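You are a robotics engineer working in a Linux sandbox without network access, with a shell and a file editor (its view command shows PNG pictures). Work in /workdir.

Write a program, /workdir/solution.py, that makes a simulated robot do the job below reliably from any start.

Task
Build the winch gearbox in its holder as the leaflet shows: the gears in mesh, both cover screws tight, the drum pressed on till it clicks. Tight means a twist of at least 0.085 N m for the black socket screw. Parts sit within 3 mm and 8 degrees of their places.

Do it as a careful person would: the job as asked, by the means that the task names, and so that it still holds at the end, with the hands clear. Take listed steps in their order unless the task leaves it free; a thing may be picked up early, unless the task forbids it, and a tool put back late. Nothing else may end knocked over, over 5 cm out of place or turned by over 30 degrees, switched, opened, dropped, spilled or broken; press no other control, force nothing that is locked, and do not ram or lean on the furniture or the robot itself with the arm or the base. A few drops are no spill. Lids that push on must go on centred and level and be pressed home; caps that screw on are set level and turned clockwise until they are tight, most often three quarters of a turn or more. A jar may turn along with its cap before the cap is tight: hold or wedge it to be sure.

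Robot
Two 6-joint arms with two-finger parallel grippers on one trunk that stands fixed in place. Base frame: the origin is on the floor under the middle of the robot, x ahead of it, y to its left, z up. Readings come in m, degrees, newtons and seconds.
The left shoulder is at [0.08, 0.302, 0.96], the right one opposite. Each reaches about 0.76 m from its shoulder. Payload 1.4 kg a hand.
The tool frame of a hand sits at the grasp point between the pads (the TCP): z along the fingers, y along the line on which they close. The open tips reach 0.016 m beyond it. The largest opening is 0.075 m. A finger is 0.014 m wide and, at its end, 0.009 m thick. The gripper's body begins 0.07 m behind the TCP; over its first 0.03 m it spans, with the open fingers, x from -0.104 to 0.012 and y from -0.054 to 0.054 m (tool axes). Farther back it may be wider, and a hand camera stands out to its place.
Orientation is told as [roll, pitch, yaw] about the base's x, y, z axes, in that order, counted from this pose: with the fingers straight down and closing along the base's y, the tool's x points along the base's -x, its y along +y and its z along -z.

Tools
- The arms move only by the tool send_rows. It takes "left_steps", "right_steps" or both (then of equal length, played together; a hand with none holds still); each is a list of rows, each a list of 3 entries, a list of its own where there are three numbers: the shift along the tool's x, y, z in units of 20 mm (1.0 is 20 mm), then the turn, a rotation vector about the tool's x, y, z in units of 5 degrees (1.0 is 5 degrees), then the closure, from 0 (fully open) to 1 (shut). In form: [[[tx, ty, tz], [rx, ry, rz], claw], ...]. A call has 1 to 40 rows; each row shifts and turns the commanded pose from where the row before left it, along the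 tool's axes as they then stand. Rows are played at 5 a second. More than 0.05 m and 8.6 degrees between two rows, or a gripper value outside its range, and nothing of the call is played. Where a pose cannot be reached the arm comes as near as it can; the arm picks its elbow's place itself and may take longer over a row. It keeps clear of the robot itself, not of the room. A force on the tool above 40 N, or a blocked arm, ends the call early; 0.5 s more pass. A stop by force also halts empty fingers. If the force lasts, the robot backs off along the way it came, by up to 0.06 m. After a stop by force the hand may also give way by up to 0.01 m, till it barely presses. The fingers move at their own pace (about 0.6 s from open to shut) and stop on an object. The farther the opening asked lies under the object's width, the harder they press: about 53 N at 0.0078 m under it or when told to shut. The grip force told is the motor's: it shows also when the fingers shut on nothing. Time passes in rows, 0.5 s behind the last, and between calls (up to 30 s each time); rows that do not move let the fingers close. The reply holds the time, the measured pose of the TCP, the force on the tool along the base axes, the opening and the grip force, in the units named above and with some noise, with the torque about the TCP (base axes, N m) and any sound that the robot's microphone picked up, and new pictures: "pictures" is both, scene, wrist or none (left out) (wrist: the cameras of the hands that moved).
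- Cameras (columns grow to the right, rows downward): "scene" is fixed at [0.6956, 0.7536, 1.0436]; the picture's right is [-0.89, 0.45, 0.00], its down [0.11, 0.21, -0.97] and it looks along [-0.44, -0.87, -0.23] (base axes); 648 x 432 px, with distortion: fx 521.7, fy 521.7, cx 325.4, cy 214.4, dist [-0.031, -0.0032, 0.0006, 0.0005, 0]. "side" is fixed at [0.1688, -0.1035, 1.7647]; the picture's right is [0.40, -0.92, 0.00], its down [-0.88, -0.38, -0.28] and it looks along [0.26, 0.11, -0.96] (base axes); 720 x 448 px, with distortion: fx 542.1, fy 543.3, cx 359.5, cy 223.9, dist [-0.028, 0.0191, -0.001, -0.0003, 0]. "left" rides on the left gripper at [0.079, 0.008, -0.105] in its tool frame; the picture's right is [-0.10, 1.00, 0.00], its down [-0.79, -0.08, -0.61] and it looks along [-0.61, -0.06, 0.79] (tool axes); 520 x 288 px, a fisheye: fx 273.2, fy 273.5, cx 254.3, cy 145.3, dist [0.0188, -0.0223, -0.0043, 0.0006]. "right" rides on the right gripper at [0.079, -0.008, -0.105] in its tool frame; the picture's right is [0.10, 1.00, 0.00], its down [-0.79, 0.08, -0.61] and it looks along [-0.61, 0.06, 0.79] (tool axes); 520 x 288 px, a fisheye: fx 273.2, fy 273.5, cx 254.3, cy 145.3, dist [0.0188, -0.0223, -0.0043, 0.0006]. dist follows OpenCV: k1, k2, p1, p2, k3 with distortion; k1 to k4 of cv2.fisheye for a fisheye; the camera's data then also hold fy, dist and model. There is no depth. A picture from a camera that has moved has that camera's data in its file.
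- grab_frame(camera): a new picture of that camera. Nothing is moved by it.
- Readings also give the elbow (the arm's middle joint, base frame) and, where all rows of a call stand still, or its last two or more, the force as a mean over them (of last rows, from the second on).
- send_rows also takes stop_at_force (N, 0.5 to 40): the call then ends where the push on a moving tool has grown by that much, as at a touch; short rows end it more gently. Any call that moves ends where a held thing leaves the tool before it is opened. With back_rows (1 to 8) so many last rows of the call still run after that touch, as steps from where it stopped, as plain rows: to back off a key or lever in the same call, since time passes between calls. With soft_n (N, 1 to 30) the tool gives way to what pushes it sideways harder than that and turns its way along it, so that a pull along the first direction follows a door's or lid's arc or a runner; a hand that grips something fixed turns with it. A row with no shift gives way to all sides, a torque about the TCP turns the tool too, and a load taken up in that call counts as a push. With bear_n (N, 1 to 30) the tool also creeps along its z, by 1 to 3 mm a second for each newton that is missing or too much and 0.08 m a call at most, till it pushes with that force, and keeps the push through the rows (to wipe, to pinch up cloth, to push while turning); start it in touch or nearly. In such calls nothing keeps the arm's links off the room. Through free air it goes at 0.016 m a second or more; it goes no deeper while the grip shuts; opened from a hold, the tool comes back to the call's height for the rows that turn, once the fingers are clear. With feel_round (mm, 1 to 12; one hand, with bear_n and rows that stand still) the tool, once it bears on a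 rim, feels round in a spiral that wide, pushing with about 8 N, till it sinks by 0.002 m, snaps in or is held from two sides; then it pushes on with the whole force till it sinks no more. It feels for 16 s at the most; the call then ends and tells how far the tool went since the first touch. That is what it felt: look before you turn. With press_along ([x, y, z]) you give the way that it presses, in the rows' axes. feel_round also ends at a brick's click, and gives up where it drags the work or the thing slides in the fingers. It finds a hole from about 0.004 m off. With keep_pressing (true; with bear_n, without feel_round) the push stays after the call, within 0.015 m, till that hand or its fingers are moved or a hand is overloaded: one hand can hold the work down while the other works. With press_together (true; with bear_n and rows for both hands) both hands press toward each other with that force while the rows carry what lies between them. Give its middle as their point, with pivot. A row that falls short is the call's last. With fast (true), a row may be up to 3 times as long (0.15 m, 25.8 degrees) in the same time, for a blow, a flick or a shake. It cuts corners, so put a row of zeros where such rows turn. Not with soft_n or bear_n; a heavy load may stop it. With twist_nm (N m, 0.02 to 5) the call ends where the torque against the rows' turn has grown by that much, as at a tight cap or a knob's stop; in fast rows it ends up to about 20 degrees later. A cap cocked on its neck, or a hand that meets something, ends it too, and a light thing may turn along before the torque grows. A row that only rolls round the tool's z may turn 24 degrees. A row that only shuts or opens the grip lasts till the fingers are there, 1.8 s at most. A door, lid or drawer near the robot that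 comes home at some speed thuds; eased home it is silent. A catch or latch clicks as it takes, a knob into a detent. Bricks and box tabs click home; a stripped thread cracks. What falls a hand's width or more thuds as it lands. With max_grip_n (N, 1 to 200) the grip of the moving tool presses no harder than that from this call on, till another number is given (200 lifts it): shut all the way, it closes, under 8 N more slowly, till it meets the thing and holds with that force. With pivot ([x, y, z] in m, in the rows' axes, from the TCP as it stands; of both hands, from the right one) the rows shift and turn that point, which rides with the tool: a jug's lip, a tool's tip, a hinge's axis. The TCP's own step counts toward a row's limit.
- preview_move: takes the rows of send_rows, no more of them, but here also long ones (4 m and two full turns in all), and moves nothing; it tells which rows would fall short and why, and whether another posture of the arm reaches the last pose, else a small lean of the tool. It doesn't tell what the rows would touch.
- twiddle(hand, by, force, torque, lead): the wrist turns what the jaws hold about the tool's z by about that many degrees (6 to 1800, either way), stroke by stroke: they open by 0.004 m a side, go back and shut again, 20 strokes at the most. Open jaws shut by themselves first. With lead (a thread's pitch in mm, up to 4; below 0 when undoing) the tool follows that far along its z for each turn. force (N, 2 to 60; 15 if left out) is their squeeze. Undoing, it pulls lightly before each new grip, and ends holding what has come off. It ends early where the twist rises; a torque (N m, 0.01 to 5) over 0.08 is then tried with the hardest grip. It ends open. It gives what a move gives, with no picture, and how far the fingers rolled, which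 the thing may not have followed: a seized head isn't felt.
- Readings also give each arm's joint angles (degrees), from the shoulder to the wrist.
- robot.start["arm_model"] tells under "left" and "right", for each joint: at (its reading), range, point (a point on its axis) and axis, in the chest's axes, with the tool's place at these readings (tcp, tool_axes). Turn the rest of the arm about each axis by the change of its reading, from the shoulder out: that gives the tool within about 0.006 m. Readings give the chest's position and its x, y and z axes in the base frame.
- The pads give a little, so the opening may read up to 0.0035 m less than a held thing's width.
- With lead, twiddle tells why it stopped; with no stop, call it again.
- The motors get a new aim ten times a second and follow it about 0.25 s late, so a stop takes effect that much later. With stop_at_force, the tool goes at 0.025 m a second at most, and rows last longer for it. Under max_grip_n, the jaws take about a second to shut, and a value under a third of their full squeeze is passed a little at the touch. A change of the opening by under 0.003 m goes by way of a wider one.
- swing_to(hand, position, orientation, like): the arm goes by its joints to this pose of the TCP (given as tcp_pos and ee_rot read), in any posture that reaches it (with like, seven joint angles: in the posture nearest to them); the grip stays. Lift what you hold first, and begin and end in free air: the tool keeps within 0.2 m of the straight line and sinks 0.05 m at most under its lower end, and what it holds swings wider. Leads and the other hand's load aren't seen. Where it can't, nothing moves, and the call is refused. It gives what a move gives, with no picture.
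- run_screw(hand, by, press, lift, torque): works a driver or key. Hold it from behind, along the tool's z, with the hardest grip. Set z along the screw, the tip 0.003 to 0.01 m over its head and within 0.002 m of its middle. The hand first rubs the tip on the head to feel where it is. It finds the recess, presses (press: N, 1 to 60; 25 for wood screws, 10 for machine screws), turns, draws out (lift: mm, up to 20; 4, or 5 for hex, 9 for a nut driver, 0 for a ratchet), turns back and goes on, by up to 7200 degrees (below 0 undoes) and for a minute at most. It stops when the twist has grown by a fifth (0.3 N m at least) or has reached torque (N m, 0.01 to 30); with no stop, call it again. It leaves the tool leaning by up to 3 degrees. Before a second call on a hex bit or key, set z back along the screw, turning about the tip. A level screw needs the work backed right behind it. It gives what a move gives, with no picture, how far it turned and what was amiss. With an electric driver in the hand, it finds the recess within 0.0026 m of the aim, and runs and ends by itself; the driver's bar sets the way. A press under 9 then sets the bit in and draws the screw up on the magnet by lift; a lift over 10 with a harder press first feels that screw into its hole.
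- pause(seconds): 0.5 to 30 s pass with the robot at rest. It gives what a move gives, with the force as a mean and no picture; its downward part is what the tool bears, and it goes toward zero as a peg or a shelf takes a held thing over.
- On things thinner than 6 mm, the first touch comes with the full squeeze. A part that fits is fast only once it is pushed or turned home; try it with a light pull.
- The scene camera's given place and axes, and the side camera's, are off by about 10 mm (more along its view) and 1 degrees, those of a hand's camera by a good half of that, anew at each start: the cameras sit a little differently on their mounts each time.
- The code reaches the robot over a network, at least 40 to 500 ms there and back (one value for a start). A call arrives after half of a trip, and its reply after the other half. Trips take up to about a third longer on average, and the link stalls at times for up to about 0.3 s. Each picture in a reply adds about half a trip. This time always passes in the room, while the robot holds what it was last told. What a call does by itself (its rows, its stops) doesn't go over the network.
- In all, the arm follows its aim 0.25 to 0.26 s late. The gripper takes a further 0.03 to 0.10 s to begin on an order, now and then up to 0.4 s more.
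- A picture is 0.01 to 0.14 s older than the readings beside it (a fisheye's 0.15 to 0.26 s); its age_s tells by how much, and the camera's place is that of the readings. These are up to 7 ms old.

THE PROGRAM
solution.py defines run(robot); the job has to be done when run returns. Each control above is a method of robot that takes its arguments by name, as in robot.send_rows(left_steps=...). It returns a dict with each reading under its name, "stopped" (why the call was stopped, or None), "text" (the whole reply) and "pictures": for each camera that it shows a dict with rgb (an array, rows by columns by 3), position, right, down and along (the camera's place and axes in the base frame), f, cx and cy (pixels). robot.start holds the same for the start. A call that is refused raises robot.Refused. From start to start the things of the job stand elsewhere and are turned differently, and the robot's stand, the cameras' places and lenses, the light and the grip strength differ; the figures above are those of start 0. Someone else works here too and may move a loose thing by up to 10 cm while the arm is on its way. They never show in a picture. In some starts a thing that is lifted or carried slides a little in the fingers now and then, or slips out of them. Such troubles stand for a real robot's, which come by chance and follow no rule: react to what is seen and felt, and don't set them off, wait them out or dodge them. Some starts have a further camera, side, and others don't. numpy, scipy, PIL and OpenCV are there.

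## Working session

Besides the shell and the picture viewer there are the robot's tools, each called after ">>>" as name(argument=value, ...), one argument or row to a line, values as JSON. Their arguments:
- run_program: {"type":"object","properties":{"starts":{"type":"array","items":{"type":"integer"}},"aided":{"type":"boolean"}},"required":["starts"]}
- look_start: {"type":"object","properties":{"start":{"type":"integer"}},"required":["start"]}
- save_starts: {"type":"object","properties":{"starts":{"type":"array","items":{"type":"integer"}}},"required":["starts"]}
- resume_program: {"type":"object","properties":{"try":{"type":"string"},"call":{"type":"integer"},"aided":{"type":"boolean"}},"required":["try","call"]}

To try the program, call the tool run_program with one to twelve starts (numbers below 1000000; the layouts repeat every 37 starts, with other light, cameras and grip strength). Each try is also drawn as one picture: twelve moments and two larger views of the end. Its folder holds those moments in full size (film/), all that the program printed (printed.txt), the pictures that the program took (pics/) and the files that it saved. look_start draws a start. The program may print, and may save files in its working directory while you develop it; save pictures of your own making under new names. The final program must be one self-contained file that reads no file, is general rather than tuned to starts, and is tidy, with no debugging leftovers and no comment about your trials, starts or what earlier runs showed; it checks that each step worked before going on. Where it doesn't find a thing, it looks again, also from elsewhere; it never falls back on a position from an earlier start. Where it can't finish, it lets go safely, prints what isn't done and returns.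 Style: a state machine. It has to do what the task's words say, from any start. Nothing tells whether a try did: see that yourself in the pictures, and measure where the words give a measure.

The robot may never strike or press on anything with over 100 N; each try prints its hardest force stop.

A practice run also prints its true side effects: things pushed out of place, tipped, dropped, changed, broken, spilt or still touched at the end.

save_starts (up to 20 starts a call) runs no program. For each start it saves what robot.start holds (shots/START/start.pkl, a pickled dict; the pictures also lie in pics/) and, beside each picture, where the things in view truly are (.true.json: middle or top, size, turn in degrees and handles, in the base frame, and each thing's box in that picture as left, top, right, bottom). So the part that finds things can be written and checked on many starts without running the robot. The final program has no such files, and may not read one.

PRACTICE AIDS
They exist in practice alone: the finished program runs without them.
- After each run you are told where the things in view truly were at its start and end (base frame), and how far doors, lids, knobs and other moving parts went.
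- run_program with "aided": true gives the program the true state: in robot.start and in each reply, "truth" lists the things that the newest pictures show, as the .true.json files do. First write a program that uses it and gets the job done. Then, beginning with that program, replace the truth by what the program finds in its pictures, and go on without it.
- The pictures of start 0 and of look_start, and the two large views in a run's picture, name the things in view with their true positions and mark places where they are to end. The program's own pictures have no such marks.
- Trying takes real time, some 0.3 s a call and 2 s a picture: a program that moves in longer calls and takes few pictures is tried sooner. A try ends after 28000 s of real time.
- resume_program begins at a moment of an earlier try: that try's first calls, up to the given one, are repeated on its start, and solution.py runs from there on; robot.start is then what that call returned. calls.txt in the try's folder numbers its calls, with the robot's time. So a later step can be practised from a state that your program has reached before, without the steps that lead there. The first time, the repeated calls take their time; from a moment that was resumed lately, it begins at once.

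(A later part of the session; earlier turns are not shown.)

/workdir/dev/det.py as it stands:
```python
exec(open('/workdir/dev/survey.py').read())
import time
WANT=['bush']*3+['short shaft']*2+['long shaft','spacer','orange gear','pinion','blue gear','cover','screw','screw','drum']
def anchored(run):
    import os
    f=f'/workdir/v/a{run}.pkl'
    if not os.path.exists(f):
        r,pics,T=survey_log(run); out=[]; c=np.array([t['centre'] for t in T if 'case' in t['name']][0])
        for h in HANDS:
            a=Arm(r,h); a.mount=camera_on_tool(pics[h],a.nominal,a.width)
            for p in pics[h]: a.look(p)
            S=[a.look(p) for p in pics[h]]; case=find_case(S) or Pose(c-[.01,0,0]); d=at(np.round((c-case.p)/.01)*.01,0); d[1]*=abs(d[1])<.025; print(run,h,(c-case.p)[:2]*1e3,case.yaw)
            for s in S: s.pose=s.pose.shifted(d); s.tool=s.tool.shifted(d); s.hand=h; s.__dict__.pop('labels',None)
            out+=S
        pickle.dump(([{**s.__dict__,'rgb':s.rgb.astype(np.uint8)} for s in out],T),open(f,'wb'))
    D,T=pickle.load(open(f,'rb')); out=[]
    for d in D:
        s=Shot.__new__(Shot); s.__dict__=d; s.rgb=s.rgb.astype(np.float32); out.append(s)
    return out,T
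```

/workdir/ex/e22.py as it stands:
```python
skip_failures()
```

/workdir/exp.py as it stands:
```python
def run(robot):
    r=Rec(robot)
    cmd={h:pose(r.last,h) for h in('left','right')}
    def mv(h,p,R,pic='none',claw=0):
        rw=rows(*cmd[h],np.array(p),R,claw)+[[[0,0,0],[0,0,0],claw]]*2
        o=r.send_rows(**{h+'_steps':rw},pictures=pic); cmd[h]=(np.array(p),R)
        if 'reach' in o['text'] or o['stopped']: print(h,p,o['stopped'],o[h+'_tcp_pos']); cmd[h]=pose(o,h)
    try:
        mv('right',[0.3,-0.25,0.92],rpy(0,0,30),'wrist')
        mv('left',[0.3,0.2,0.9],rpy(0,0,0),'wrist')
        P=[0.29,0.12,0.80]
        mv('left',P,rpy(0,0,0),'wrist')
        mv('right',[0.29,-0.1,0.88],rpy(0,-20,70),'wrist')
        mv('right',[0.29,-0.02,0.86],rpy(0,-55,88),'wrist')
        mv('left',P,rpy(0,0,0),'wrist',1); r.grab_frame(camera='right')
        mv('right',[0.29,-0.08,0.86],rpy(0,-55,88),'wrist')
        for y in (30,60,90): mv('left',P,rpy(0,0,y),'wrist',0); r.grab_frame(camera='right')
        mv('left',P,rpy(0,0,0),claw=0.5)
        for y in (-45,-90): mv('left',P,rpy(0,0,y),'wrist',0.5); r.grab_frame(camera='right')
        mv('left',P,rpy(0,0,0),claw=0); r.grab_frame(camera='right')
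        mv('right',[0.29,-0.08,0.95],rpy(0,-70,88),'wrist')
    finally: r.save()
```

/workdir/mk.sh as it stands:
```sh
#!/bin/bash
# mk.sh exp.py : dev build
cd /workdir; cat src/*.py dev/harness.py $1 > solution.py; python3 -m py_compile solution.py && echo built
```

```bash
cd /workdir; cat src/a_geom.py src/d_shapes.py
```

```text
"""Builds the winch gearbox in its holder, in the order of the leaflet.

The hand cameras find their own place from the grid of the cutting mat, and
that corrects the arms' readings. Each part is found by its colour, measured
by its edges, carried on a path that is checked against a model of the table
top, put in by sight and touch, and looked at again before the next step.
Lengths are in metres, angles in degrees unless a name says otherwise.
"""
import collections
import copy
import functools
import itertools

import cv2
import numpy as np

MM = 0.001
TABLE = 0.740                       # height of the table top
MAT = TABLE + 0.5 * MM              # height of the cutting mat's face
GRID = 0.020                        # pitch of the lines on the mat
UP = np.array([0.0, 0.0, 1.0])
FINGERS_DOWN = np.diag([-1.0, 1.0, -1.0])
NEXT, LAST = np.array([1, 2, 0]), np.array([2, 0, 1])
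HANDS = ('left', 'right')
SIDE = {'left': 1.0, 'right': -1.0}


class Trouble(Exception):
    """A step did not go as it should; the text says what was seen or felt."""


# --------------------------------------------------------------------------
# Poses
# --------------------------------------------------------------------------

def norm(v):
    return np.sqrt(np.square(v).sum(-1))


def unit(v):
    return v / (norm(v)[..., None] + 1e-12)


def cross(a, b):
    return a.take(NEXT, -1) * b.take(LAST, -1) - a.take(LAST, -1) * b.take(NEXT, -1)


def turn(rotvec):
    return cv2.Rodrigues(np.asarray(rotvec, float))[0]


def rotvec(R):
    return cv2.Rodrigues(R)[0].ravel()


def angle_between(A, B):
    return np.degrees(np.arccos(np.clip((np.trace(A.T @ B) - 1) / 2, -1, 1)))


def wrap(angle, period=360.0):
    return (angle + period / 2) % period - period / 2


def spin(yaw):
    return turn(UP * np.radians(yaw))


def attitude(yaw, tilt, roll=0.0):
    """Tool axes: the fingers lean by tilt toward the heading yaw, and by roll to its left."""
    return spin(yaw) @ turn([np.radians(roll), 0, 0]) @ turn([0, -np.radians(tilt), 0]) @ FINGERS_DOWN


def at(xy, z):
    return np.array([xy[0], xy[1], z], float)


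class Pose:
    """A frame: its origin p, and its axes as the columns of R."""

    def __init__(self, p, R=None):
        self.p = np.array(p, float)
        self.R = np.eye(3) if R is None else np.array(R, float)

    def __matmul__(self, other):
        if isinstance(other, Pose):
            return Pose(self.p + self.R @ other.p, self.R @ other.R)
        return np.asarray(other) @ self.R.T + self.p

    def inv(self):
        return Pose(-self.R.T @ self.p, self.R.T)

    def shifted(self, shift):
        return Pose(self.p + shift, self.R)

    def nudged(self, step):
        """Turned about its origin by step[:3] (radians) and shifted by step[3:]."""
        return Pose(self.p + step[3:], turn(step[:3]) @ self.R)

    def minus(self, other):
        return np.concatenate([rotvec(self.R @ other.R.T), self.p - other.p])

    def toward(self, other, share):
        return self.nudged(other.minus(self) * share)

    @property
    def yaw(self):
        """Heading of a tool frame, told by its closing axis."""
        return np.degrees(np.arctan2(-self.R[0, 1], self.R[1, 1]))

    @property
    def tilt(self):
        return np.degrees(np.arctan2(-self.R[2, 0], -self.R[2, 2]))

    @property
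    def roll(self):
        return np.degrees(np.arcsin(self.R[2, 1]))


# --------------------------------------------------------------------------
# The shapes of the parts, and fitting them to pictures
# --------------------------------------------------------------------------

CORNERS = np.array([[-1, -1], [-1, 1], [1, 1], [1, -1]])


def ring(radius, z, count=24, centre=(0.0, 0.0)):
    """Points and tangents on a level circle."""
    a = np.arange(count) * 2 * np.pi / count
    return (at(centre, z) + radius * np.c_[np.cos(a), np.sin(a), 0 * a], np.c_[-np.sin(a), np.cos(a), 0 * a])


def line(a, b, count=8):
    """Points and tangents on a straight edge, without its ends."""
    a, b = np.array(a, float), np.array(b, float)
    return a + (b - a) * np.linspace(0.1, 0.9, count)[:, None], np.tile(unit(b - a), (count, 1))


def box(half, low, high, centre=(0.0, 0.0)):
    """The corners of an upright box."""
    return np.array([at(centre + corner * half, z) for corner in CORNERS for z in (low, high)])


def joined(edges):
    return np.concatenate([e[0] for e in edges]), np.concatenate([e[1] for e in edges])


class Round:
    """A part that is round about its upright axis, given in millimetres from its foot.

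    steps are its cylinders (radius, bottom, top); teeth reach beyond those named in toothed.
    """

    def __init__(self, steps, bore=0.0, toothed=()):
        self.steps = np.array(steps, float) * MM
        self.bore = bore * MM
        self.outer = self.steps.copy()
        self.outer[list(toothed), 0] += 1.5 * MM
        self.height = self.steps[-1, 2]
        self.radius = self.outer[:, 0].max()

    def outline(self, eye):
        """The edges seen from eye, all in the part's own frame."""
        edges = [ring(self.bore, self.height)] if self.bore else []
        for r, low, high in self.steps:
            edges += [ring(r, z, 24 if r < 0.012 else 48) for z in (low, high)]
            for side in (-1, 1):
                a = np.arctan2(eye[1], eye[0]) + side * np.arccos(r / max(r, norm(eye[:2])))
                flank = r * np.array([np.cos(a), np.sin(a)])
                edges.append(line(at(flank, low), at(flank, high), 1 + int((high - low) / (1.2 * MM))))
        points, tangents = joined(edges)
        d = eye - points + 1e-9
        seen = np.ones(len(points), bool)
        for r, low, high in self.steps:
            t0, t1 = np.sort([(z - points[:, 2]) / d[:, 2] for z in (low + 0.05 * MM, high - 0.05 * MM)], 0)
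            t0 = np.maximum(t0, 0)
            t = np.clip(-(points * d)[:, :2].sum(1) / (norm(d[:, :2]) ** 2 + 1e-12), t0, t1)
            seen &= (t1 <= t0) | (norm((points + t[:, None] * d)[:, :2]) > r - 0.05 * MM)
        return points[seen], tangents[seen]

    def solids(self):
        """Points on each of its cylinders."""
        return [np.r_[ring(r, low)[0], ring(r, high)[0]] for r, low, high in self.outer]

    def skin(self):
        return np.concatenate(self.solids() + [np.zeros((1, 3))])


# The case, in a frame on the table under its middle; its length runs along y.
CASE_HALF = np.array([27, 66]) * MM
FLOOR, POST_TOP = 16 * MM, 42 * MM
POST_HALF, POST_SPAN = 14 * MM, np.array([51, 65]) * MM
IN, MID, OUT = 38 * MM, 8 * MM, -22 * MM
SCREW_HOLES = (58 * MM, -58 * MM)
CASE_SOLIDS = [box(CASE_HALF, 4 * MM, FLOOR)] + [
    box((POST_HALF, np.ptp(POST_SPAN) / 2), FLOOR, POST_TOP, (0, s * POST_SPAN.mean())) for s in (-1, 1)]
HOLDER = [box(np.array(half) * MM, 0, top * MM, np.array(centre) * side * MM) for side in (-1, 1)
          for half, top, centre in (((3, 72), 12, (29, 0)), ((32, 3), 12, (0, 69)), ((32, 7), 6, (0, 78)))]
HOLDER_HALF = np.array([37, 87]) * MM

# The block with the shafts and the key, and the cover's rest, in frames of the same kind.
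BLOCK_HALF, BLOCK_TOP, HOLE_FLOOR = np.array([26, 104]) * MM, 24 * MM, 8 * MM
BLOCK_HOLES, KEY_HOLE = np.array([85, 51, 17, -17, -51]) * MM, -85 * MM
BLOCK = box(BLOCK_HALF, 0, BLOCK_TOP)
KEY_STEM = box((5 * MM, 5 * MM), 0, 80 * MM, (0, KEY_HOLE))
KEY_HANDLE = box((34 * MM, 8 * MM), 78 * MM, 94 * MM, (0, KEY_HOLE))
REST_TOP = 10 * MM
REST_BARS = [box((32 * MM, 5 * MM), 0, REST_TOP, (0, y)) for y in (-43 * MM, 43 * MM)]

# The robot's own trunk, in the base frame.
TRUNK = box((0.073, 0.46), TABLE, 0.868, (0.073, 0))


class Cover:
    """The clear plate, in a frame under its middle with the case's axes."""
    height = 6 * MM
    radius = norm(CASE_HALF)

    def outline(self, eye):
        edges = [ring(3.3 * MM, self.height, 12, (0, y)) for y in (IN, MID, OUT) + SCREW_HOLES]
        for a, b in zip(CORNERS * CASE_HALF, np.roll(CORNERS, 1, 0) * CASE_HALF):
            facing = (eye[:2] - a) @ (a + b) > 0
            edges.append(line(at(a, self.height * (not facing)), at(b, self.height * (not facing)),
                              int(norm(a - b) / (2.5 * MM))))
        return joined(edges)

    def solids(self):
        return [box(CASE_HALF, 0, self.height)]

    def skin(self):
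        return np.array([at(CASE_HALF * (x, y), 0) for x in np.linspace(-1, 1, 5) for y in np.linspace(-1, 1, 11)])


SHAPES = {
    'bush': Round([(5.7, 0, 8), (8.4, 8, 13.5)], bore=3.1),
    'short shaft': Round([(3, 0, 43)]),
    'long shaft': Round([(3, 0, 58)]),
    'spacer': Round([(5.5, 0, 9)], bore=3.2),
    'orange gear': Round([(22.5, 0, 9), (7.5, 9, 18)], bore=3.1, toothed=(0, 1)),
    'pinion': Round([(7.5, 0, 9), (5.4, 9, 18)], bore=3.0, toothed=(0,)),
    'blue gear': Round([(22.5, 0, 9)], bore=3.1, toothed=(0,)),
    'cover': Cover(),
    'screw': Round([(2.8, 0, 10), (4.8, 10, 16)]),
    'drum': Round([(15, 0, 2), (8.5, 2, 20), (15, 20, 22)]),
}
SHAFTS = ('short shaft', 'long shaft')
REVERSIBLE = SHAFTS + ('spacer',)

# The angles from upright at which each part can come to rest on a level face.
LEANS = {kind: (0,) for kind in SHAPES} | {
    'bush': (0, 71, 180), 'short shaft': (90,), 'long shaft': (90,), 'spacer': (0, 90),
    'pinion': (0, 90, 180), 'screw': (0, 75, 180), 'drum': (0, 90)}


def case_outline(eye):
    w = CASE_HALF[0]
    edges = [ring(6 * MM, FLOOR, centre=(0, y)) for y in (IN, MID, OUT)]
    edges += [ring(2.75 * MM, POST_TOP, 16, (0, y)) for y in SCREW_HOLES]
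    for s in (-1, 1):
        edges.append(line([s * w, -0.05, FLOOR], [s * w, 0.05, FLOOR], 30))
        for y in POST_SPAN * s:
            edges.append(line([-POST_HALF, y, POST_TOP], [POST_HALF, y, POST_TOP], 12))
        for x in (-POST_HALF, POST_HALF):
            edges.append(line([x, s * POST_SPAN[0], POST_TOP], [x, s * POST_SPAN[1], POST_TOP]))
    return joined(edges)


def block_outline(eye):
    corners = [at(corner * BLOCK_HALF, BLOCK_TOP) for corner in CORNERS]
    edges = [line(a, b, int(norm(a - b) / (4 * MM))) for a, b in zip(corners, np.roll(corners, 1, 0))]
    return joined(edges + [ring(3.3 * MM, BLOCK_TOP, 12, (0, y)) for y in BLOCK_HOLES])


def above(shape, level):
    """The outline of a shape without what lies under a level of its own frame."""
    def outline(eye):
        points, tangents = shape.outline(eye)
        return points[points[:, 2] >= level], tangents[points[:, 2] >= level]
    return outline


def freedom(turns=(0, 0, 0), shifts=(0, 0, 0), axes=np.eye(3)):
    """Covariance of a pose that may be off by these degrees and millimetres along the axes."""
    B = np.kron(np.eye(2), axes)
    return B @ np.diag(np.square(np.r_[np.radians(turns), np.array(shifts) * MM] + 1e-6)) @ B.T


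def align(shot, outline, pose, covariance, search=0):
    """The pose that lays an outline on the picture's edges, and the share of it found there.

    With search, the best of the shifts up to that many sigmas is taken as the start.
    """
    def edges_at(pose):
        points, tangents = outline(pose.inv() @ shot.pose.p)
        points = pose @ points
        uv, normals = shot.across(points, tangents @ pose.R.T)
        seen = shot.shows(uv)
        points, uv, normals = points[seen], uv[seen], normals[seen]
        slope = np.array([((shot.project(points + d * 1e-5) - uv) * normals).sum(1) for d in np.eye(3)]).T / 1e-5
        return uv, normals, np.c_[cross(points - pose.p, slope), slope]

    prior, stiffness = pose, np.linalg.inv(covariance)
    uv, normals, J = edges_at(pose)
    if len(uv) < 12:
        return pose, 0.0
    if search:
        pose = pose.shifted(best_shift(shot, pose, outline, covariance[3:, 3:] * search ** 2))
    for reach in (3, 2, 1.5, 1.5):
        uv, normals, J = edges_at(pose)
        if len(uv) < 12:
            return pose, 0.0
        offset, contrast = shot.edges(uv, normals, reach)
        weight = 4 * np.clip(contrast / 12, 0, 1) ** 2 / (1 + (offset * 3 / reach) ** 2) ** 2
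        H = (J.T * weight) @ J + stiffness
        pose = pose.nudged(np.linalg.solve(H, J.T @ (weight * offset) - stiffness @ pose.minus(prior)))
    return pose, float(np.mean((abs(offset) < 0.7) * np.clip(contrast / 10, 0, 1)))


def best_shift(shot, pose, outline, spread):
    """The shift within the ellipsoid spread at which the outline meets the most contrast."""
    points, tangents = outline(pose.inv() @ shot.pose.p)
    points = pose @ points
    normals = shot.across(points, tangents @ pose.R.T)[1]
    sizes, axes = np.linalg.eigh(spread)
    pixel = norm(pose.p - shot.pose.p) / shot.focal[0]
    counts = np.minimum(np.ceil(np.sqrt(sizes[1:]) / pixel / 1.2), 14).astype(int)
    grid = np.stack(np.meshgrid(*(np.linspace(-1, 1, 2 * n + 1) for n in counts)), -1).reshape(-1, 2)
    grid = grid[norm(grid) <= 1]
    shifts = (grid * np.sqrt(sizes[1:])) @ axes[:, 1:].T
    uv = shot.project(points + shifts[:, None])
    contrast = norm(sample(shot.rgb, uv + normals) - sample(shot.rgb, uv - normals))
    merit = (np.sqrt(np.minimum(contrast, 60)) * shot.shows(uv)).mean(1)
    return shifts[np.argmax(merit * (1 - 0.1 * norm(grid) ** 2))]
```

```bash
cd /workdir; cat dev/t_det.py; (time python3 dev/t_det.py 2>&1 | tail -30 | cut -c1-220) 2>&1
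```

```text
exec(open('/workdir/dev/det.py').read())
ims=[];cr=[]
for run in [r for r in RUNS if '25' not in r]:
    S,T=anchored(run); t0=time.time(); B=Bench(); B.case=find_case(S); B.read(S,WANT)
    tt=lambda k:[t for t in T if k in t['name']]
    o=f'{run[9:]} {time.time()-t0:.0f}s'
    for n,p in (('parts block',B.block),('gearbox cover',B.rest)):
        for t in tt(n)[:1]: o+=f' {n[-5:]} {np.round((p.p-t["centre"])[:2]*1e3,1)} {wrap(p.yaw-t["yaw"]-90):.1f}' if p else f' NO {n}'
    for th in B.loose:
        d,t=min(((norm((th.middle-t['centre'])[:2]),t) for t in T if 'centre' in t),key=lambda x:x[0])
        if th.kind!='cover' and (KINDS.get(t['name'])!=th.kind or d>.006 or th.lying):
            o+=f' | {th.kind} {int(th.lying)*'lying'} is {t["name"][-12:]} {d*1e3:.0f} {th.score:.2f}'
            s=nearest_views(S,th.middle[None])[0]; c=s.project(th.middle); cr.append(overlay(s,[(th.pose@th.shape.outline(th.pose.inv()@s.pose.p)[0][::3],(255,255,0))],zoom=3,box=(c[0]-25,c[1]-25,c[0]+25,c[1]+25)))
    for k in set(WANT):
        if len(B.of_kind(k))<WANT.count(k): o+=' MISSING '+k
    print(o); print('     ',{k:[round(float(r.score),2) for r in B.of_kind(k)] for k in ('bush','spacer','screw','pinion')})
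    h=B.relief().layers[1][::-2,::-2]; ims.append(np.dstack([np.clip(h.astype(float)**.5*16,0,255)]*3).astype(np.uint8)+np.uint8(B.mat[::-1,::-1,None]*(h[...,None]==0)*[0,60,0]))
sv('/tmp/a.png',cv2.resize(tile([i[:400] for i in ims],4),None,fx=.55,fy=.55,interpolation=cv2.INTER_AREA)); cr and sv('/tmp/b.png',tile(cr,8))
Traceback (most recent call last):
  File "/workdir/dev/t_det.py", line 11, in <module>
    if th.kind!='cover' and (KINDS.get(t['name'])!=th.kind or d>.006 or th.lying):
                                                                        ^^^^^^^^
AttributeError: 'Thing' object has no attribute 'lying'

real	0m13.121s
user	0m12.977s
sys	0m0.238s
```

```bash
cd /workdir; cat src/b_shot.py
```

```text
# --------------------------------------------------------------------------
# Pictures
# --------------------------------------------------------------------------

def sample(image, uv):
    return cv2.remap(image, uv[..., 0].astype(np.float32), uv[..., 1].astype(np.float32),
                     cv2.INTER_CUBIC, borderMode=cv2.BORDER_REPLICATE)


def disc(radius):
    return cv2.getStructuringElement(cv2.MORPH_ELLIPSE, (2 * radius + 1,) * 2)


def grown(mask, radius):
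    change = cv2.dilate if radius > 0 else cv2.erode
    return change(mask.astype(np.uint8), disc(abs(radius))) > 0


def camera_pose(picture):
    u, _, v = np.linalg.svd(np.array([picture['right'], picture['down'], picture['along']]).T)
    return Pose(picture['position'], u @ v)


class Shot:
    """A picture of a hand camera, with its fisheye lens and its place."""

    def __init__(self, picture, pose):
        self.rgb = picture['rgb'].astype(np.float32)
        self.focal = np.array([picture['f'], picture.get('fy', picture['f'])])
        self.centre = np.array([picture['cx'], picture['cy']])
        self.dist = np.array(picture['dist'], float)
        self.pose = pose
        self.tool = None
        self.located = False
        self.hidden = np.zeros(self.rgb.shape[:2], bool)
        self.mat_colour = np.array([62.0, 104.0, 92.0])

    def labels(self):
        mat = mat_mask(self.rgb) & ~self.hidden
        if mat.sum() > 3000:
            self.mat_colour = np.median(self.rgb[mat], 0)
        return colour_labels(self.rgb, self.mat_colour)

    def coloured(self, names, crop=np.s_[:]):
        return np.array([name in names for name in COLOURS])[self.labels[crop]] & ~self.hidden[crop]

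    def bend(self, theta):
        k, t = self.dist, theta * theta
        return 1 + t * (k[0] + t * (k[1] + t * (k[2] + t * k[3])))

    def project(self, points):
        local = (np.asarray(points) - self.pose.p) @ self.pose.R
        r = norm(local[..., :2]) + 1e-12
        theta = np.minimum(np.arctan2(r, local[..., 2]), 1.4)
        return local[..., :2] * (theta * self.bend(theta) / r)[..., None] * self.focal + self.centre

    def rays(self, uv):
        """Directions in the camera's own axes."""
        m = (np.asarray(uv, float) - self.centre) / self.focal
        theta = r = norm(m) + 1e-12
        for _ in range(6):
            theta = r / self.bend(theta)
        return np.concatenate([m * (np.sin(theta) / r)[..., None], np.cos(theta)[..., None]], -1)

    def on_level(self, uv, z):
        d = self.rays(uv) @ self.pose.R.T
        return self.pose.p + d * ((z - self.pose.p[2]) / np.minimum(d[..., 2], -0.02))[..., None]

    def shows(self, uv, margin=3):
        """Which pixels lie in the picture and not behind the gripper."""
        h, w = self.hidden.shape
        u, v = np.rint(uv[..., 0]).astype(int), np.rint(uv[..., 1]).astype(int)
        inside = (u >= margin) & (u < w - margin) & (v >= margin) & (v < h - margin)
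        return inside & ~self.hidden[np.clip(v, 0, h - 1), np.clip(u, 0, w - 1)]

    def paint(self, solids):
        """Mask of convex solids, each given by points on it."""
        mask = np.zeros(self.hidden.shape, np.uint8)
        for points in solids:
            hull = cv2.convexHull(np.rint(self.project(points) * 8).astype(np.int32))
            cv2.fillConvexPoly(mask, hull, 1, shift=3)
        return mask > 0

    def across(self, points, tangents):
        """Pixels of points on edges, and the directions across those edges."""
        uv = self.project(points)
        along = unit(self.project(points + tangents * 1e-4) - uv)
        return uv, np.c_[along[:, 1], -along[:, 0]]

    def edges(self, uv, normals, reach, image=None, sign=0):
        """Offset along each normal to the clearest edge within reach, and its contrast."""
        image = self.rgb if image is None else image
        t = np.arange(-reach - 1, reach + 1.01, 0.5)
        line = uv[:, None] + normals[:, None] * t[None, :, None]
        aside = np.c_[-normals[:, 1], normals[:, 0]][:, None]
        strip = sum(sample(image, line + aside * a) for a in (-0.8, 0, 0.8)) / 3
        step = (strip[:, 2:] - strip[:, :-2]).reshape(len(uv), len(t) - 2, -1)
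        size = norm(step) * (step.sum(2) * np.reshape(sign, (-1, 1)) >= 0)
        i = np.argmax(size[:, 1:-1] * np.exp(-(t[2:-2] / reach) ** 2 / 2), 1) + 1
        a, b, c = (size[np.arange(len(i)), i + k] for k in (-1, 0, 1))
        peak = np.clip((a - c) / np.minimum(a - 2 * b + c, -1e-6), -1, 1) / 4
        return t[1:-1][i] + peak, b * (b >= a) * (b >= c)


def mat_mask(rgb):
    r, g, b = cv2.split(cv2.GaussianBlur(rgb, (0, 0), 1.0) + 2)
    return (g > 1.15 * r) & (g > 0.93 * b) & (g > 30) & (b > 0.55 * g)


# Colours relative to the mat's: log of red over green, log of blue over green, log of the
# brightness; then how much each of these varies.
COLOURS = {
    'mat': (0.03, 0.00, 0.00, 0.08, 0.04, 0.35),
    'table': (0.62, -0.14, 0.40, 0.07, 0.06, 0.35),
    'beech': (0.69, -0.31, 0.25, 0.06, 0.08, 0.45),
    'glass': (0.26, 0.12, 0.12, 0.07, 0.035, 0.20),
    'white': (0.46, 0.07, 0.55, 0.07, 0.05, 0.50),
    'grey': (0.46, 0.17, -0.25, 0.07, 0.06, 0.25),
    'black': (0.30, 0.12, -1.30, 0.25, 0.15, 0.42),
    'bronze': (0.75, -0.70, -0.10, 0.13, 0.28, 0.60),
    'orange': (1.07, -0.60, 0.00, 0.12, 0.25, 0.50),
    'red': (1.45, 0.07, -0.10, 0.20, 0.10, 0.50),
    'blue': (0.05, 0.80, 0.00, 0.14, 0.15, 0.50),
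    'purple': (0.69, 0.66, 0.30, 0.10, 0.17, 0.45),
}


def colour_labels(rgb, mat_colour):
    """For each pixel, the number of the likeliest of COLOURS."""
    r, g, b = cv2.split(np.log((cv2.GaussianBlur(rgb, (0, 0), 0.7) + 3) / np.float32(mat_colour + 3)))
    features = (r - g, b - g, (r + g + b) / 3)
    costs = [sum(((f - c[k]) / c[k + 3]) ** 2 + 2 * np.log(c[k + 3]) for k, f in enumerate(features))
             for c in COLOURS.values()]
    return np.argmin(costs, 0).astype(np.uint8)


def grid_points(shot):
    """Pixels on the mat's lines, and the directions across those lines."""
    on_mat = grown(mat_mask(shot.rgb) & ~shot.hidden, -3)
    on_mat[:3] = on_mat[-3:] = on_mat[:, :3] = on_mat[:, -3:] = False
    light = cv2.GaussianBlur(np.log(shot.rgb @ np.float32([0.4, 0.4, 0.2]) + 8), (0, 0), 1.1)
    gx, gy, xx, yy, xy = (cv2.Sobel(light, cv2.CV_32F, a, b) / (8 if a + b == 1 else 4)
                          for a, b in ((1, 0), (0, 1), (2, 0), (0, 2), (1, 1)))
    half = np.hypot((xx - yy) / 2, xy)
    sharp, flat = (xx + yy) / 2 - half, (xx + yy) / 2 + half
    angle = np.arctan2(-2 * xy, yy - xx) / 2
    t = -(gx * np.cos(angle) + gy * np.sin(angle)) / np.minimum(sharp, -1e-6)
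    du, dv = t * np.cos(angle), t * np.sin(angle)
    ridge = on_mat & (sharp < -0.006) & (abs(du) < 0.55) & (abs(dv) < 0.55) & (abs(flat) < -0.6 * sharp)
    weight = np.where(on_mat & (sharp < 0), sharp * sharp, 0)
    c, s = (cv2.GaussianBlur(weight * f(2 * angle), (0, 0), 1.8)[ridge] for f in (np.cos, np.sin))
    v, u = np.nonzero(ridge)
    angle = np.arctan2(s, c) / 2
    return np.c_[u + du[ridge], v + dv[ridge]], np.c_[np.cos(angle), np.sin(angle)]


def locate_on_grid(shot, sigma):
    """The camera's pose that puts the mat's lines on multiples of GRID, and its covariance.

    sigma is how far off shot.pose may be (three radians, three metres). The fit starts on a
    patch and grows from there. None if the lines do not agree on a pose.
    """
    uv, normals = grid_points(shot)
    prior = shot.pose
    spots = shot.on_level(uv, MAT)
    run = unit(shot.on_level(uv + normals[:, ::-1] * [-1, 1], MAT) - spots)
    keep = (norm(spots - prior.p) < 0.4) & (unit(spots - prior.p)[:, 2] < -0.3) & (abs(run).max(1) > 0.93)
    if keep.sum() < 120:
        return None
    uv, normals, spots, run = uv[keep], normals[keep], spots[keep], run[keep]
    rays, axis = shot.rays(uv), (abs(run[:, 0]) > abs(run[:, 1])).astype(int)
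    rows = np.arange(len(uv))
    pixel = abs((shot.on_level(uv + normals, MAT) - spots)[rows, axis]) + 1e-5
    stiffness = np.diag(1 / np.square(sigma))

    seeds = spots[::max(1, len(spots) // 60)]
    patches = norm(spots[None] - seeds[:, None]) < 0.035
    waves = np.array([(patches & (axis == k)) @ np.exp(2j * np.pi * spots[:, k] / GRID) for k in (0, 1)])
    merit = abs(waves).min(0)
    best = None
    for _ in range(5):
        seed = np.argmax(merit)
        merit[norm(seeds - seeds[seed]) < 0.04] *= 0.3
        pose = prior.shifted(at(-np.angle(waves[:, seed]) * GRID / 2 / np.pi, 0))
        away = norm(spots - seeds[seed])
        for radius in (35, 35, 45, 55, 70, 85, 100, 130, 170, 220, 500, 999, 999, 999, 999):
            d = rays @ pose.R.T
            arm = d * ((MAT - pose.p[2]) / d[:, 2])[:, None]
            miss = wrap((pose.p + arm)[rows, axis], GRID) / pixel
            slope = np.eye(3)[axis] - np.outer(d[rows, axis] / d[:, 2], UP)
            J = np.c_[cross(arm, slope), slope] / pixel[:, None]
            scale = 0.7 if radius == 999 else np.maximum(2 * MM / pixel, 0.7)
            weight = (away < radius * MM) / (1 + (miss / scale) ** 2) ** 2
            H = (J.T * weight) @ J + stiffness
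            pose = pose.nudged(-np.linalg.solve(H, J.T @ (weight * miss) + stiffness @ pose.minus(prior)))
        share = np.mean(abs(miss) < 0.7)
        if best is None or share > best[0]:
            best = share, pose, np.linalg.inv(H)
        if share > 0.8:
            break
    share, pose, covariance = best
    if share < 0.6:
        return None
    return pose.shifted(at(-np.round((pose.p - prior.p) / GRID) * GRID, 0)), covariance


# --------------------------------------------------------------------------
# The gripper's shape, in the tool frame
# --------------------------------------------------------------------------

OPENING = 0.075
TIP = 12.5 * MM                     # how far the fingertips reach beyond the TCP
BACK = 7 * MM                       # the fingers' face toward the camera
FINGER_Z = np.array([12.5, 4.5, -3.5, -11.5, -19.5, -33.5, -48.5, -59, -72]) * MM
FINGER_THICK = np.array([2.06, 3.47, 4.92, 6.23, 9.05, 15.0, 21.2, 26, 27]) * MM
FINGER_FRONT = np.array([[7, -0.7, 12.5], [-3.5, -0.66, 12.5], [-13.85, -0.48, 2.5], [-22.5, -0.12, -7.5],
                         [-31.4, 0.54, -17.5], [-40.8, 1.2, -27.5], [-68, 2, -47], [-104, 3, -57],
                         [-104, 3, -72]]) * MM


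def finger_outline(width):
    """Points and tangents on the outline of both open fingers, as their camera sees it."""
    def outer(z):
        return np.c_[np.full(len(z), BACK), np.interp(-z, -FINGER_Z, FINGER_THICK), z]

    def front(s):
        return np.array([np.interp(s, range(len(FINGER_FRONT)), c) for c in FINGER_FRONT.T]).T

    z, s = np.linspace(11, -48, 30) * MM, np.linspace(0.2, 5, 25)
    points = np.r_[outer(z), front(s), [[BACK, 0.7 * MM, TIP]] * 3] + [0, width / 2, 0]
    tangents = unit(np.r_[outer(z - MM) - outer(z + MM), front(s - 0.05) - front(s + 0.05), [[0, 1, 0]] * 3])
    return np.r_[points, points * [1, -1, 1]], np.r_[tangents, -tangents * [1, -1, 1]]


def finger_sections(width):
    """The four corners of each finger at each height of FINGER_Z."""
    front = np.interp(-FINGER_Z, -FINGER_FRONT[1:, 2], FINGER_FRONT[1:, 0])
    one = np.array([[[x, width / 2 + y, z] for x in (BACK, f) for y in (-0.6 * MM, t)]
                    for z, t, f in zip(FINGER_Z, FINGER_THICK, front)])
    return one, one * [1, -1, 1]


def gripper_mask(shot, tool, width):
    solids = [tool @ finger[k:k + 2].reshape(-1, 3)
              for finger in finger_sections(width) for k in range(len(FINGER_Z) - 1)]
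    solids += [tool @ np.array([[x, y + dy, z] for x in (0.012, -0.104) for dy in (0, 0.02)
                                for z in (-0.064, -0.09)]) for y in np.arange(-0.07, 0.06, 0.02)]
    return grown(shot.paint(solids), 2)


def camera_on_tool(pictures, nominal, width):
    """Where the camera truly sits on the tool, from the fingers' outline in its pictures."""
    points, tangents = finger_outline(width)
    shots = [Shot(picture, nominal) for picture in pictures]
    view = shots[0]
    light = np.mean([cv2.GaussianBlur(np.log(s.rgb.max(2) + 10), (0, 0), 2) for s in shots], 0)

    def contrast(shift):
        view.pose = nominal.shifted(shift)
        uv, normals = view.across(points, tangents)
        outside, inside = sample(light, np.stack([uv + 3 * normals, uv - 3 * normals]))
        return np.clip(outside - inside, -0.4, 0.4).sum()

    steps = np.arange(-12, 13) * 2 * MM
    shifts = np.stack(np.meshgrid(steps, steps[4:-4], steps), -1).reshape(-1, 3)
    pose = nominal.shifted(max(shifts[norm(shifts) < 0.028], key=contrast))
    stiffness = np.diag(1 / np.square([0.007] * 3 + [0.008] * 3))
    for reach in (6, 4, 3, 2, 2, 2):
        view.pose = pose
        uv, normals = view.across(points, tangents)
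        J = np.zeros((len(uv), 6))
        for k in range(6):
            view.pose = pose.nudged(np.eye(6)[k] * 1e-5)
            J[:, k] = ((view.project(points) - uv) * normals).sum(1) / 1e-5
        H, g = stiffness.copy(), -stiffness @ pose.minus(nominal)
        for shot in shots:
            offset, strength = shot.edges(uv, normals, reach, sign=1)
            weight = np.clip(strength / 20, 0, 1) ** 2 / (1 + (offset * 4 / reach) ** 2) * 8 / len(shots)
            H += (J.T * weight) @ J
            g += J.T @ (weight * offset)
        pose = pose.nudged(np.linalg.solve(H, g))
    return pose
```

```bash
cd /workdir; sed -i "s/or th.lying)/or not th.upright)/; s/{int(th.lying)\*'lying'}/{th.lean:.0f}/; s/ {th.score:.2f}'/'/; s/; print('     ',{k.*$//" dev/t_det.py; (time python3 dev/t_det.py 2>&1 | tail -30 | cut -c1-260) 2>&1
```

```text
13 10s block [0.2 0.1] -0.1 cover [ 0.1 -0.4] 0.4 | screw 75 is socket screw 1
17 17s block [0.3 0.1] 0.3 cover [-0.3 -0.2] -0.0 | screw 75 is socket screw 3
18 9s block [-0.2 -1. ] -0.0 cover [0.1 0.3] 0.6
21 9s block [ 0.3 -0.3] -0.3 cover [-0.1  0.4] -0.0
23 11s block [ 0.6 -0.3] -0.1 cover [-0.4  0.2] 0.4 | screw 75 is socket screw 1
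27 10s block [0.3 0.1] -0.2 cover [-1.1 -0.6] -1.9
30 8s block [-0.1 -0.7] 0.1 cover [-0.2  0.1] -0.3
35 9s block [0.3 0.9] 0.2 cover [0.  0.4] -0.5
4 10s block [ 0.  -0.1] -0.3 cover [0.4 0. ] 0.4
7 12s block [0.1 0.5] -0.4 cover [-0.3 -0.8] 0.1
9 11s block [0.5 0.6] -0.5 cover [ 0.4 -0. ] 0.4

real	1m57.938s
user	1m56.999s
sys	0m1.432s
```

```bash
cd /workdir; for d in runs/022_* runs/03[12]_*; do echo $d $(stat -c '%w' $d/log.txt | cut -c12-19) $(stat -c '%y' $d/log.txt | cut -c12-19) $(tail -1 $d/log.txt | cut -c1-14); done; nproc; free -g | head -2; du -sh runs; df -h /workdir | tail -1; ./mk.sh "dev/jobdev.py ex/e22.py"
```

```text
runs/022_start13 16:32:52 10:19:55
runs/022_start17 16:32:52 10:19:57
runs/022_start18 16:32:52 10:22:37
runs/022_start21 16:32:52 10:19:54
runs/022_start23 16:32:52 10:18:21
runs/022_start25 16:32:52 10:22:40
runs/022_start27 16:32:52 10:18:26
runs/022_start30 16:32:52 10:19:54
runs/022_start35 16:32:52 10:22:47
runs/022_start4 16:32:52 10:18:26
runs/022_start7 16:32:52 10:18:26
runs/022_start9 16:32:52 10:22:36
runs/031_start2 16:34:03 14:28:57 463 1052.4
runs/031_start7 16:34:03 15:20:51 735 2605.8
runs/032_start1 16:34:14 16:01:19 395 925.9
runs/032_start7 16:34:14 16:12:49 557 1330.1
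2
               total        used        free      shared  buff/cache   available
Mem:               3           0           3           0           0           3
613M	runs
/dev/vda        252G  2.9G   79G   4% /
built
```

```bash
cd /workdir; (for i in $(seq 1 100); do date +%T; top -b -n 2 -d 20 | awk '/^top/{n++} n==2' | sed -n '3,4p;8,13p' | cut -c1-100; sleep 40; done > /tmp/top.log 2>&1 &)
```

```text
(no output)
```

>>> run_program(
  starts=[42,46,41,50],
  aided=true,
)

```text
start 42: the program ran to its end; ended at 1904 s after 746 calls; force stops 0; side effects: gb screw2 is still touched; picture: runs/033_start42/film.png
truly, at the start (base frame, m): bronze bush middle [0.444, 0.189, 0.747], turned 160.0 degrees; short steel shaft middle [0.556, 0.22, 0.769], turned -88.0 degrees; bronze bush middle [0.293, 0.293, 0.747], turned 148.0 degrees; short steel shaft middle [0.557, 0.186, 0.769], turned -88.0 degrees; bronze bush middle [0.401, 0.123, 0.747], turned -151.0 degrees; long steel shaft middle [0.558, 0.152, 0.777], turned -88.0 degrees; black spacer middle [0.297, 0.008, 0.744], turned 20.0 degrees; orange double gear middle [0.337, -0.153, 0.749], turned -21.0 degrees; white pinion middle [0.62, -0.023, 0.749], turned 30.0 degrees; blue output gear middle [0.264, 0.097, 0.744], turned 126.0 degrees; clear gearbox cover middle [0.55, -0.135, 0.753], turned -92.0 degrees; black socket screw middle [0.637, -0.087, 0.748], turned -89.0 degrees; black socket screw middle [0.483, 0.278, 0.748], turned -177.0 degrees; red winch drum middle [0.426, -0.133, 0.751], turned 6.0 degrees; address label middle [0.496, 0.39, 0.815], turned -90.0 degrees; purple gearbox case middle [0.38, 0.0, 0.763], turned -90.0 degrees
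truly, at the end (base frame, m): bronze bush middle [0.381, 0.009, 0.757], turned 111.0 degrees; short steel shaft middle [0.381, 0.039, 0.77], turned 33.0 degrees; bronze bush middle [0.381, 0.038, 0.755], turned 67.0 degrees; short steel shaft middle [0.385, 0.009, 0.769], turned 128.0 degrees; bronze bush middle [0.382, -0.023, 0.759], turned 160.0 degrees; long steel shaft middle [0.391, -0.023, 0.776], turned -62.0 degrees; orange double gear middle [0.386, 0.009, 0.773], turned 45.0 degrees; white pinion middle [0.381, 0.039, 0.771], turned 1.0 degrees; blue output gear middle [0.392, -0.023, 0.776], turned 118.0 degrees; clear gearbox cover middle [0.415, -0.018, 0.773], turned -166.0 degrees; black socket screw middle [0.637, -0.087, 0.748], turned -89.0 degrees; black socket screw middle [0.381, 0.058, 0.788], turned -5.0 degrees; red winch drum middle [0.425, -0.134, 0.751], turned 6.0 degrees; purple gearbox case middle [0.38, 0.0, 0.763], turned -90.0 degrees; red-handled hex key middle [0.562, 0.05, 0.789], turned -87.0 degrees; drilled parts block middle [0.558, 0.136, 0.752], turned -87.0 degrees
truly, parts that move: teal mailer right front ear turns from 90 (shut) to 0 (open) degrees: -0 at the start, -0 to -0 on the way, -0 at the end; teal mailer right inner wall turns from 90 (shut) to 0 (open) degrees: -0 at the start, -0 to -0 on the way, -0 at the end; teal mailer right wall top turns from 90 (shut) to 0 (open) degrees: -0 at the start, -0 to -0 on the way, -0 at the end
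thread: the bush does not go in
thread: the short shaft does not go in
thread: the short shaft does not go in
thread: the short shaft does not go in
thread: the short shaft does not go in
thread: the short shaft does not go in
thread: the short shaft does not go in
grip: the fingers stand 0 mm apart on the pinion
approach: the blue gear is not where it was
grip: the fingers stand 5 mm apart on the cover
take_again: the fingers stand 0 mm apart on the cover
 g
    try: nxt = f(self)
               ~^^^^^^
  File "solution.py", line 2244, in tighten
    arm.roll(wrap(arm.pose.yaw - middle) - sweep / 2, 20, opening)
    ~~~~~~~~^^^^^^^^^^^^^^^^^^^^^^^^^^^^^^^^^^^^^^^^^^^^^^^^^^^^^^
  File "solution.py", line 633, in roll
    return self.send(rows, self.aim @ Pose([0, 0, 0], spin(angle)), **options)
           ~~~~~~~~~^^^^^^^^^^^^^^^^^^^^^^^^^^^^^^^^^^^^^^^^^^^^^^^^^^^^^^^^^^
  File "solution.py", line 2423, in _s
    if REC.t > CAP[0]: L('## CAP'); raise ValueError('cap')
                                    ^^^^^^^^^^^^^^^^^^^^^^^
ValueError: cap

start 46: the program ran to its end; ended at 1864 s after 887 calls; force stops 0; side effects: none; picture: runs/033_start46/film.png
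truly, at the start (base frame, m): bronze bush middle [0.45, 0.194, 0.747], turned -152.0 degrees; short steel shaft middle [0.484, 0.102, 0.769], turned -88.0 degrees; bronze bush middle [0.561, -0.02, 0.747], turned 154.0 degrees; short steel shaft middle [0.485, 0.068, 0.769], turned -88.0 degrees; bronze bush middle [0.406, 0.001, 0.747], turned 116.0 degrees; long steel shaft middle [0.486, 0.034, 0.777], turned -88.0 degrees; black spacer middle [0.316, 0.021, 0.744], turned -10.0 degrees; orange double gear middle [0.408, -0.319, 0.749], turned -40.0 degrees; white pinion middle [0.579, 0.082, 0.749], turned 145.0 degrees; blue output gear middle [0.237, -0.185, 0.744], turned -118.0 degrees; clear gearbox cover middle [0.547, -0.197, 0.753], turned -75.0 degrees; black socket screw middle [0.228, 0.004, 0.748], turned -69.0 degrees; black socket screw middle [0.231, -0.272, 0.748], turned -70.0 degrees; red winch drum middle [0.437, -0.17, 0.751], turned -121.0 degrees; purple gearbox case middle [0.33, -0.1, 0.763], turned -90.0 degrees; red-handled hex key middle [0.489, -0.068, 0.789], turned -88.0 degrees
truly, at the end (base frame, m): bronze bush middle [0.33, -0.094, 0.762], turned -135.0 degrees; short steel shaft middle [0.328, -0.092, 0.763], turned -134.0 degrees; bronze bush middle [0.561, -0.02, 0.747], turned 154.0 degrees; short steel shaft middle [0.329, -0.062, 0.77], turned -45.0 degrees; bronze bush middle [0.329, -0.062, 0.755], turned 161.0 degrees; long steel shaft middle [0.317, -0.146, 0.759], turned -54.0 degrees; black spacer middle [0.405, -0.162, 0.745], turned -97.0 degrees; orange double gear middle [0.384, -0.124, 0.751], turned 39.0 degrees; white pinion middle [0.329, -0.062, 0.771], turned -114.0 degrees; blue output gear middle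 [0.333, -0.127, 0.767], turned -112.0 degrees; clear gearbox cover middle [0.32, -0.1, 0.785], turned -100.0 degrees; black socket screw middle [0.329, -0.16, 0.796], turned -121.0 degrees; black socket screw middle [0.33, -0.042, 0.786], turned 80.0 degrees; red winch drum middle [0.437, -0.17, 0.751], turned -121.0 degrees; teal mailer right front ear middle [0.262, 0.499, 0.741], turned to -0.0 degrees (shut 90.0, open 0.0); teal mailer right inner wall middle [0.338, 0.434, 0.741], turned to -0.0 degrees (shut 90.0, open 0.0)
truly, parts that move: teal mailer right front ear turns from 90 (shut) to 0 (open) degrees: -0 at the start, -0 to -0 on the way, -0 at the end; teal mailer right inner wall turns from 90 (shut) to 0 (open) degrees: -0 at the start, -0 to -0 on the way, -0 at the end
grip: the bush is not where it was
search: the hand did not get to its place
search: the hand did not get to its place
search: the hand did not get to its place
approach: the hand did not get to its place
examine: the hand did not get to its place
examine: the hand did not get to its place
feel: the spacer is not at its place
examine: the spacer is not where it was
examine: the hand did not get to its place
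grip: the fingers stand 0 mm apart on the spacer
approach: the orange gear is not where it was
take_again: the fingers stand 0 mm apart on the orange gear
thread: the screw does not go in
thread: the screw does not go in
thread: the screw does not go in
thread: the screw does not go in
thread: the screw does not go in
thread: the screw does not go in
thread: the screw does not go in
thread: the screw does not go in
not done: the screw
not done: the drum

start 41: the program ran to its end; ended at 1549 s after 679 calls; force stops 0; side effects: none; picture: runs/033_start41/film.png
truly, at the start (base frame, m): bronze bush middle [0.607, 0.184, 0.747], turned -150.0 degrees; short steel shaft middle [0.524, 0.174, 0.769], turned -86.0 degrees; bronze bush middle [0.5, 0.226, 0.747], turned 59.0 degrees; short steel shaft middle [0.526, 0.14, 0.769], turned -86.0 degrees; bronze bush middle [0.622, -0.011, 0.747], turned -15.0 degrees; long steel shaft middle [0.528, 0.106, 0.777], turned -86.0 degrees; black spacer middle [0.507, -0.097, 0.744], turned 67.0 degrees; orange double gear middle [0.349, -0.015, 0.749], turned -124.0 degrees; white pinion middle [0.434, 0.203, 0.749], turned -37.0 degrees; blue output gear middle [0.437, -0.211, 0.744], turned -78.0 degrees; clear gearbox cover middle [0.618, -0.112, 0.753], turned -93.0 degrees; black socket screw middle [0.409, -0.107, 0.748], turned -75.0 degrees; black socket screw middle [0.489, -0.271, 0.748], turned 30.0 degrees; red winch drum middle [0.351, -0.116, 0.751], turned -39.0 degrees; teal mailer right front ear middle [0.362, 0.599, 0.741], turned to -0.0 degrees (shut 90.0, open 0.0); teal mailer right inner wall middle [0.438, 0.534, 0.741], turned to -0.0 degrees (shut 90.0, open 0.0)
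truly, at the end (base frame, m): bronze bush middle [0.431, -0.021, 0.755], turned -154.0 degrees; short steel shaft middle [0.43, 0.038, 0.769], turned 132.0 degrees; bronze bush middle [0.43, 0.038, 0.755], turned -40.0 degrees; short steel shaft middle [0.431, 0.006, 0.769], turned 173.0 degrees; bronze bush middle [0.642, -0.041, 0.748], turned 65.0 degrees; long steel shaft middle [0.373, -0.034, 0.743], turned 149.0 degrees; black spacer middle [0.507, -0.097, 0.744], turned 67.0 degrees; orange double gear middle [0.349, -0.015, 0.749], turned -124.0 degrees; white pinion middle [0.434, 0.203, 0.749], turned -37.0 degrees; blue output gear middle [0.437, -0.211, 0.744], turned -78.0 degrees; clear gearbox cover middle [0.62, -0.116, 0.753], turned -98.0 degrees; black socket screw middle [0.409, -0.107, 0.748], turned -75.0 degrees; black socket screw middle [0.489, -0.271, 0.748], turned 30.0 degrees; red winch drum middle [0.351, -0.116, 0.751], turned -39.0 degrees; teal mailer right front ear middle [0.362, 0.599, 0.741], turned to -0.0 degrees (shut 90.0, open 0.0); teal mailer right inner wall middle [0.438, 0.534, 0.741], turned to -0.0 degrees (shut 90.0, open 0.0)
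truly, parts that move: teal mailer right front ear turns from 90 (shut) to 0 (open) degrees: -0 at the start, -0 to -0 on the way, -0 at the end; teal mailer right inner wall turns from 90 (shut) to 0 (open) degrees: -0 at the start, -0 to -0 on the way, -0 at the end
grip: the fingers stand 0 mm apart on the bush
grip: the fingers stand 0 mm apart on the bush
grip: the fingers stand 0 mm apart on the bush
choose: no way was found to take the bush
thread: the short shaft does not go in
thread: the short shaft does not go in
thread: the long shaft does not go in
thread: the long shaft does not go in
thread: the long shaft does not go in
thread: the long shaft does not go in
thread: the long shaft does not go in
thread: the long shaft does not go in
thread: the long shaft does not go in
thread: the long shaft does not go in
not done: the long shaft
not done: the spacer
not done: the orange gear
not done: the pinion
not done: the blue gear
not done: the cover
not done: the screw
not done: the screw
not done: the drum

start 50: the program ran to its end; ended at 1125 s after 480 calls; force stops 0; side effects: none; picture: runs/033_start50/film.png
truly, at the start (base frame, m): bronze bush middle [0.459, -0.032, 0.747], turned 58.0 degrees; short steel shaft middle [0.498, 0.205, 0.769], turned -90.0 degrees; bronze bush middle [0.541, 0.289, 0.747], turned -82.0 degrees; short steel shaft middle [0.498, 0.171, 0.769], turned -90.0 degrees; bronze bush middle [0.406, 0.193, 0.747], turned 66.0 degrees; long steel shaft middle [0.498, 0.137, 0.777], turned -90.0 degrees; black spacer middle [0.274, -0.087, 0.744], turned 49.0 degrees; orange double gear middle [0.371, -0.159, 0.749], turned 96.0 degrees; white pinion middle [0.344, 0.145, 0.749], turned -95.0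 degrees; blue output gear middle [0.576, -0.028, 0.744], turned -174.0 degrees; clear gearbox cover middle [0.468, -0.136, 0.753], turned -107.0 degrees; black socket screw middle [0.35, -0.186, 0.748], turned 43.0 degrees; black socket screw middle [0.375, 0.097, 0.744], turned 84.0 degrees; red winch drum middle [0.521, -0.245, 0.751], turned -119.0 degrees; purple gearbox case middle [0.33, 0.0, 0.763], turned -90.0 degrees; red-handled hex key middle [0.498, 0.035, 0.789], turned -90.0 degrees
truly, at the end (base frame, m): bronze bush middle [0.33, -0.022, 0.755], turned 155.0 degrees; short steel shaft middle [0.33, 0.037, 0.77], turned -18.0 degrees; bronze bush middle [0.33, 0.007, 0.755], turned -66.0 degrees; short steel shaft middle [0.33, 0.007, 0.77], turned -168.0 degrees; bronze bush middle [0.329, 0.037, 0.755], turned -16.0 degrees; long steel shaft middle [0.33, -0.023, 0.777], turned -170.0 degrees; black spacer middle [0.33, -0.023, 0.766], turned 51.0 degrees; orange double gear middle [0.33, 0.007, 0.771], turned 156.0 degrees; white pinion middle [0.33, 0.037, 0.771], turned -139.0 degrees; blue output gear middle [0.33, -0.023, 0.775], turned 140.0 degrees; clear gearbox cover middle [0.33, -0.001, 0.785], turned -90.0 degrees; black socket screw middle [0.329, 0.058, 0.786], turned -159.0 degrees; black socket screw middle [0.33, -0.058, 0.786], turned -72.0 degrees; red winch drum middle [0.33, -0.023, 0.803], turned -48.0 degrees; address label middle [0.446, 0.39, 0.815], turned -90.0 degrees; teal mailer right inner wall middle [0.338, 0.534, 0.741], turned to -0.0 degrees (shut 90.0, open 0.0)
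truly, parts that move: teal mailer right inner wall turns from 90 (shut) to 0 (open) degrees: -0 at the start, -0 to -0 on the way, -0 at the end
thread: the spacer does not go in
```

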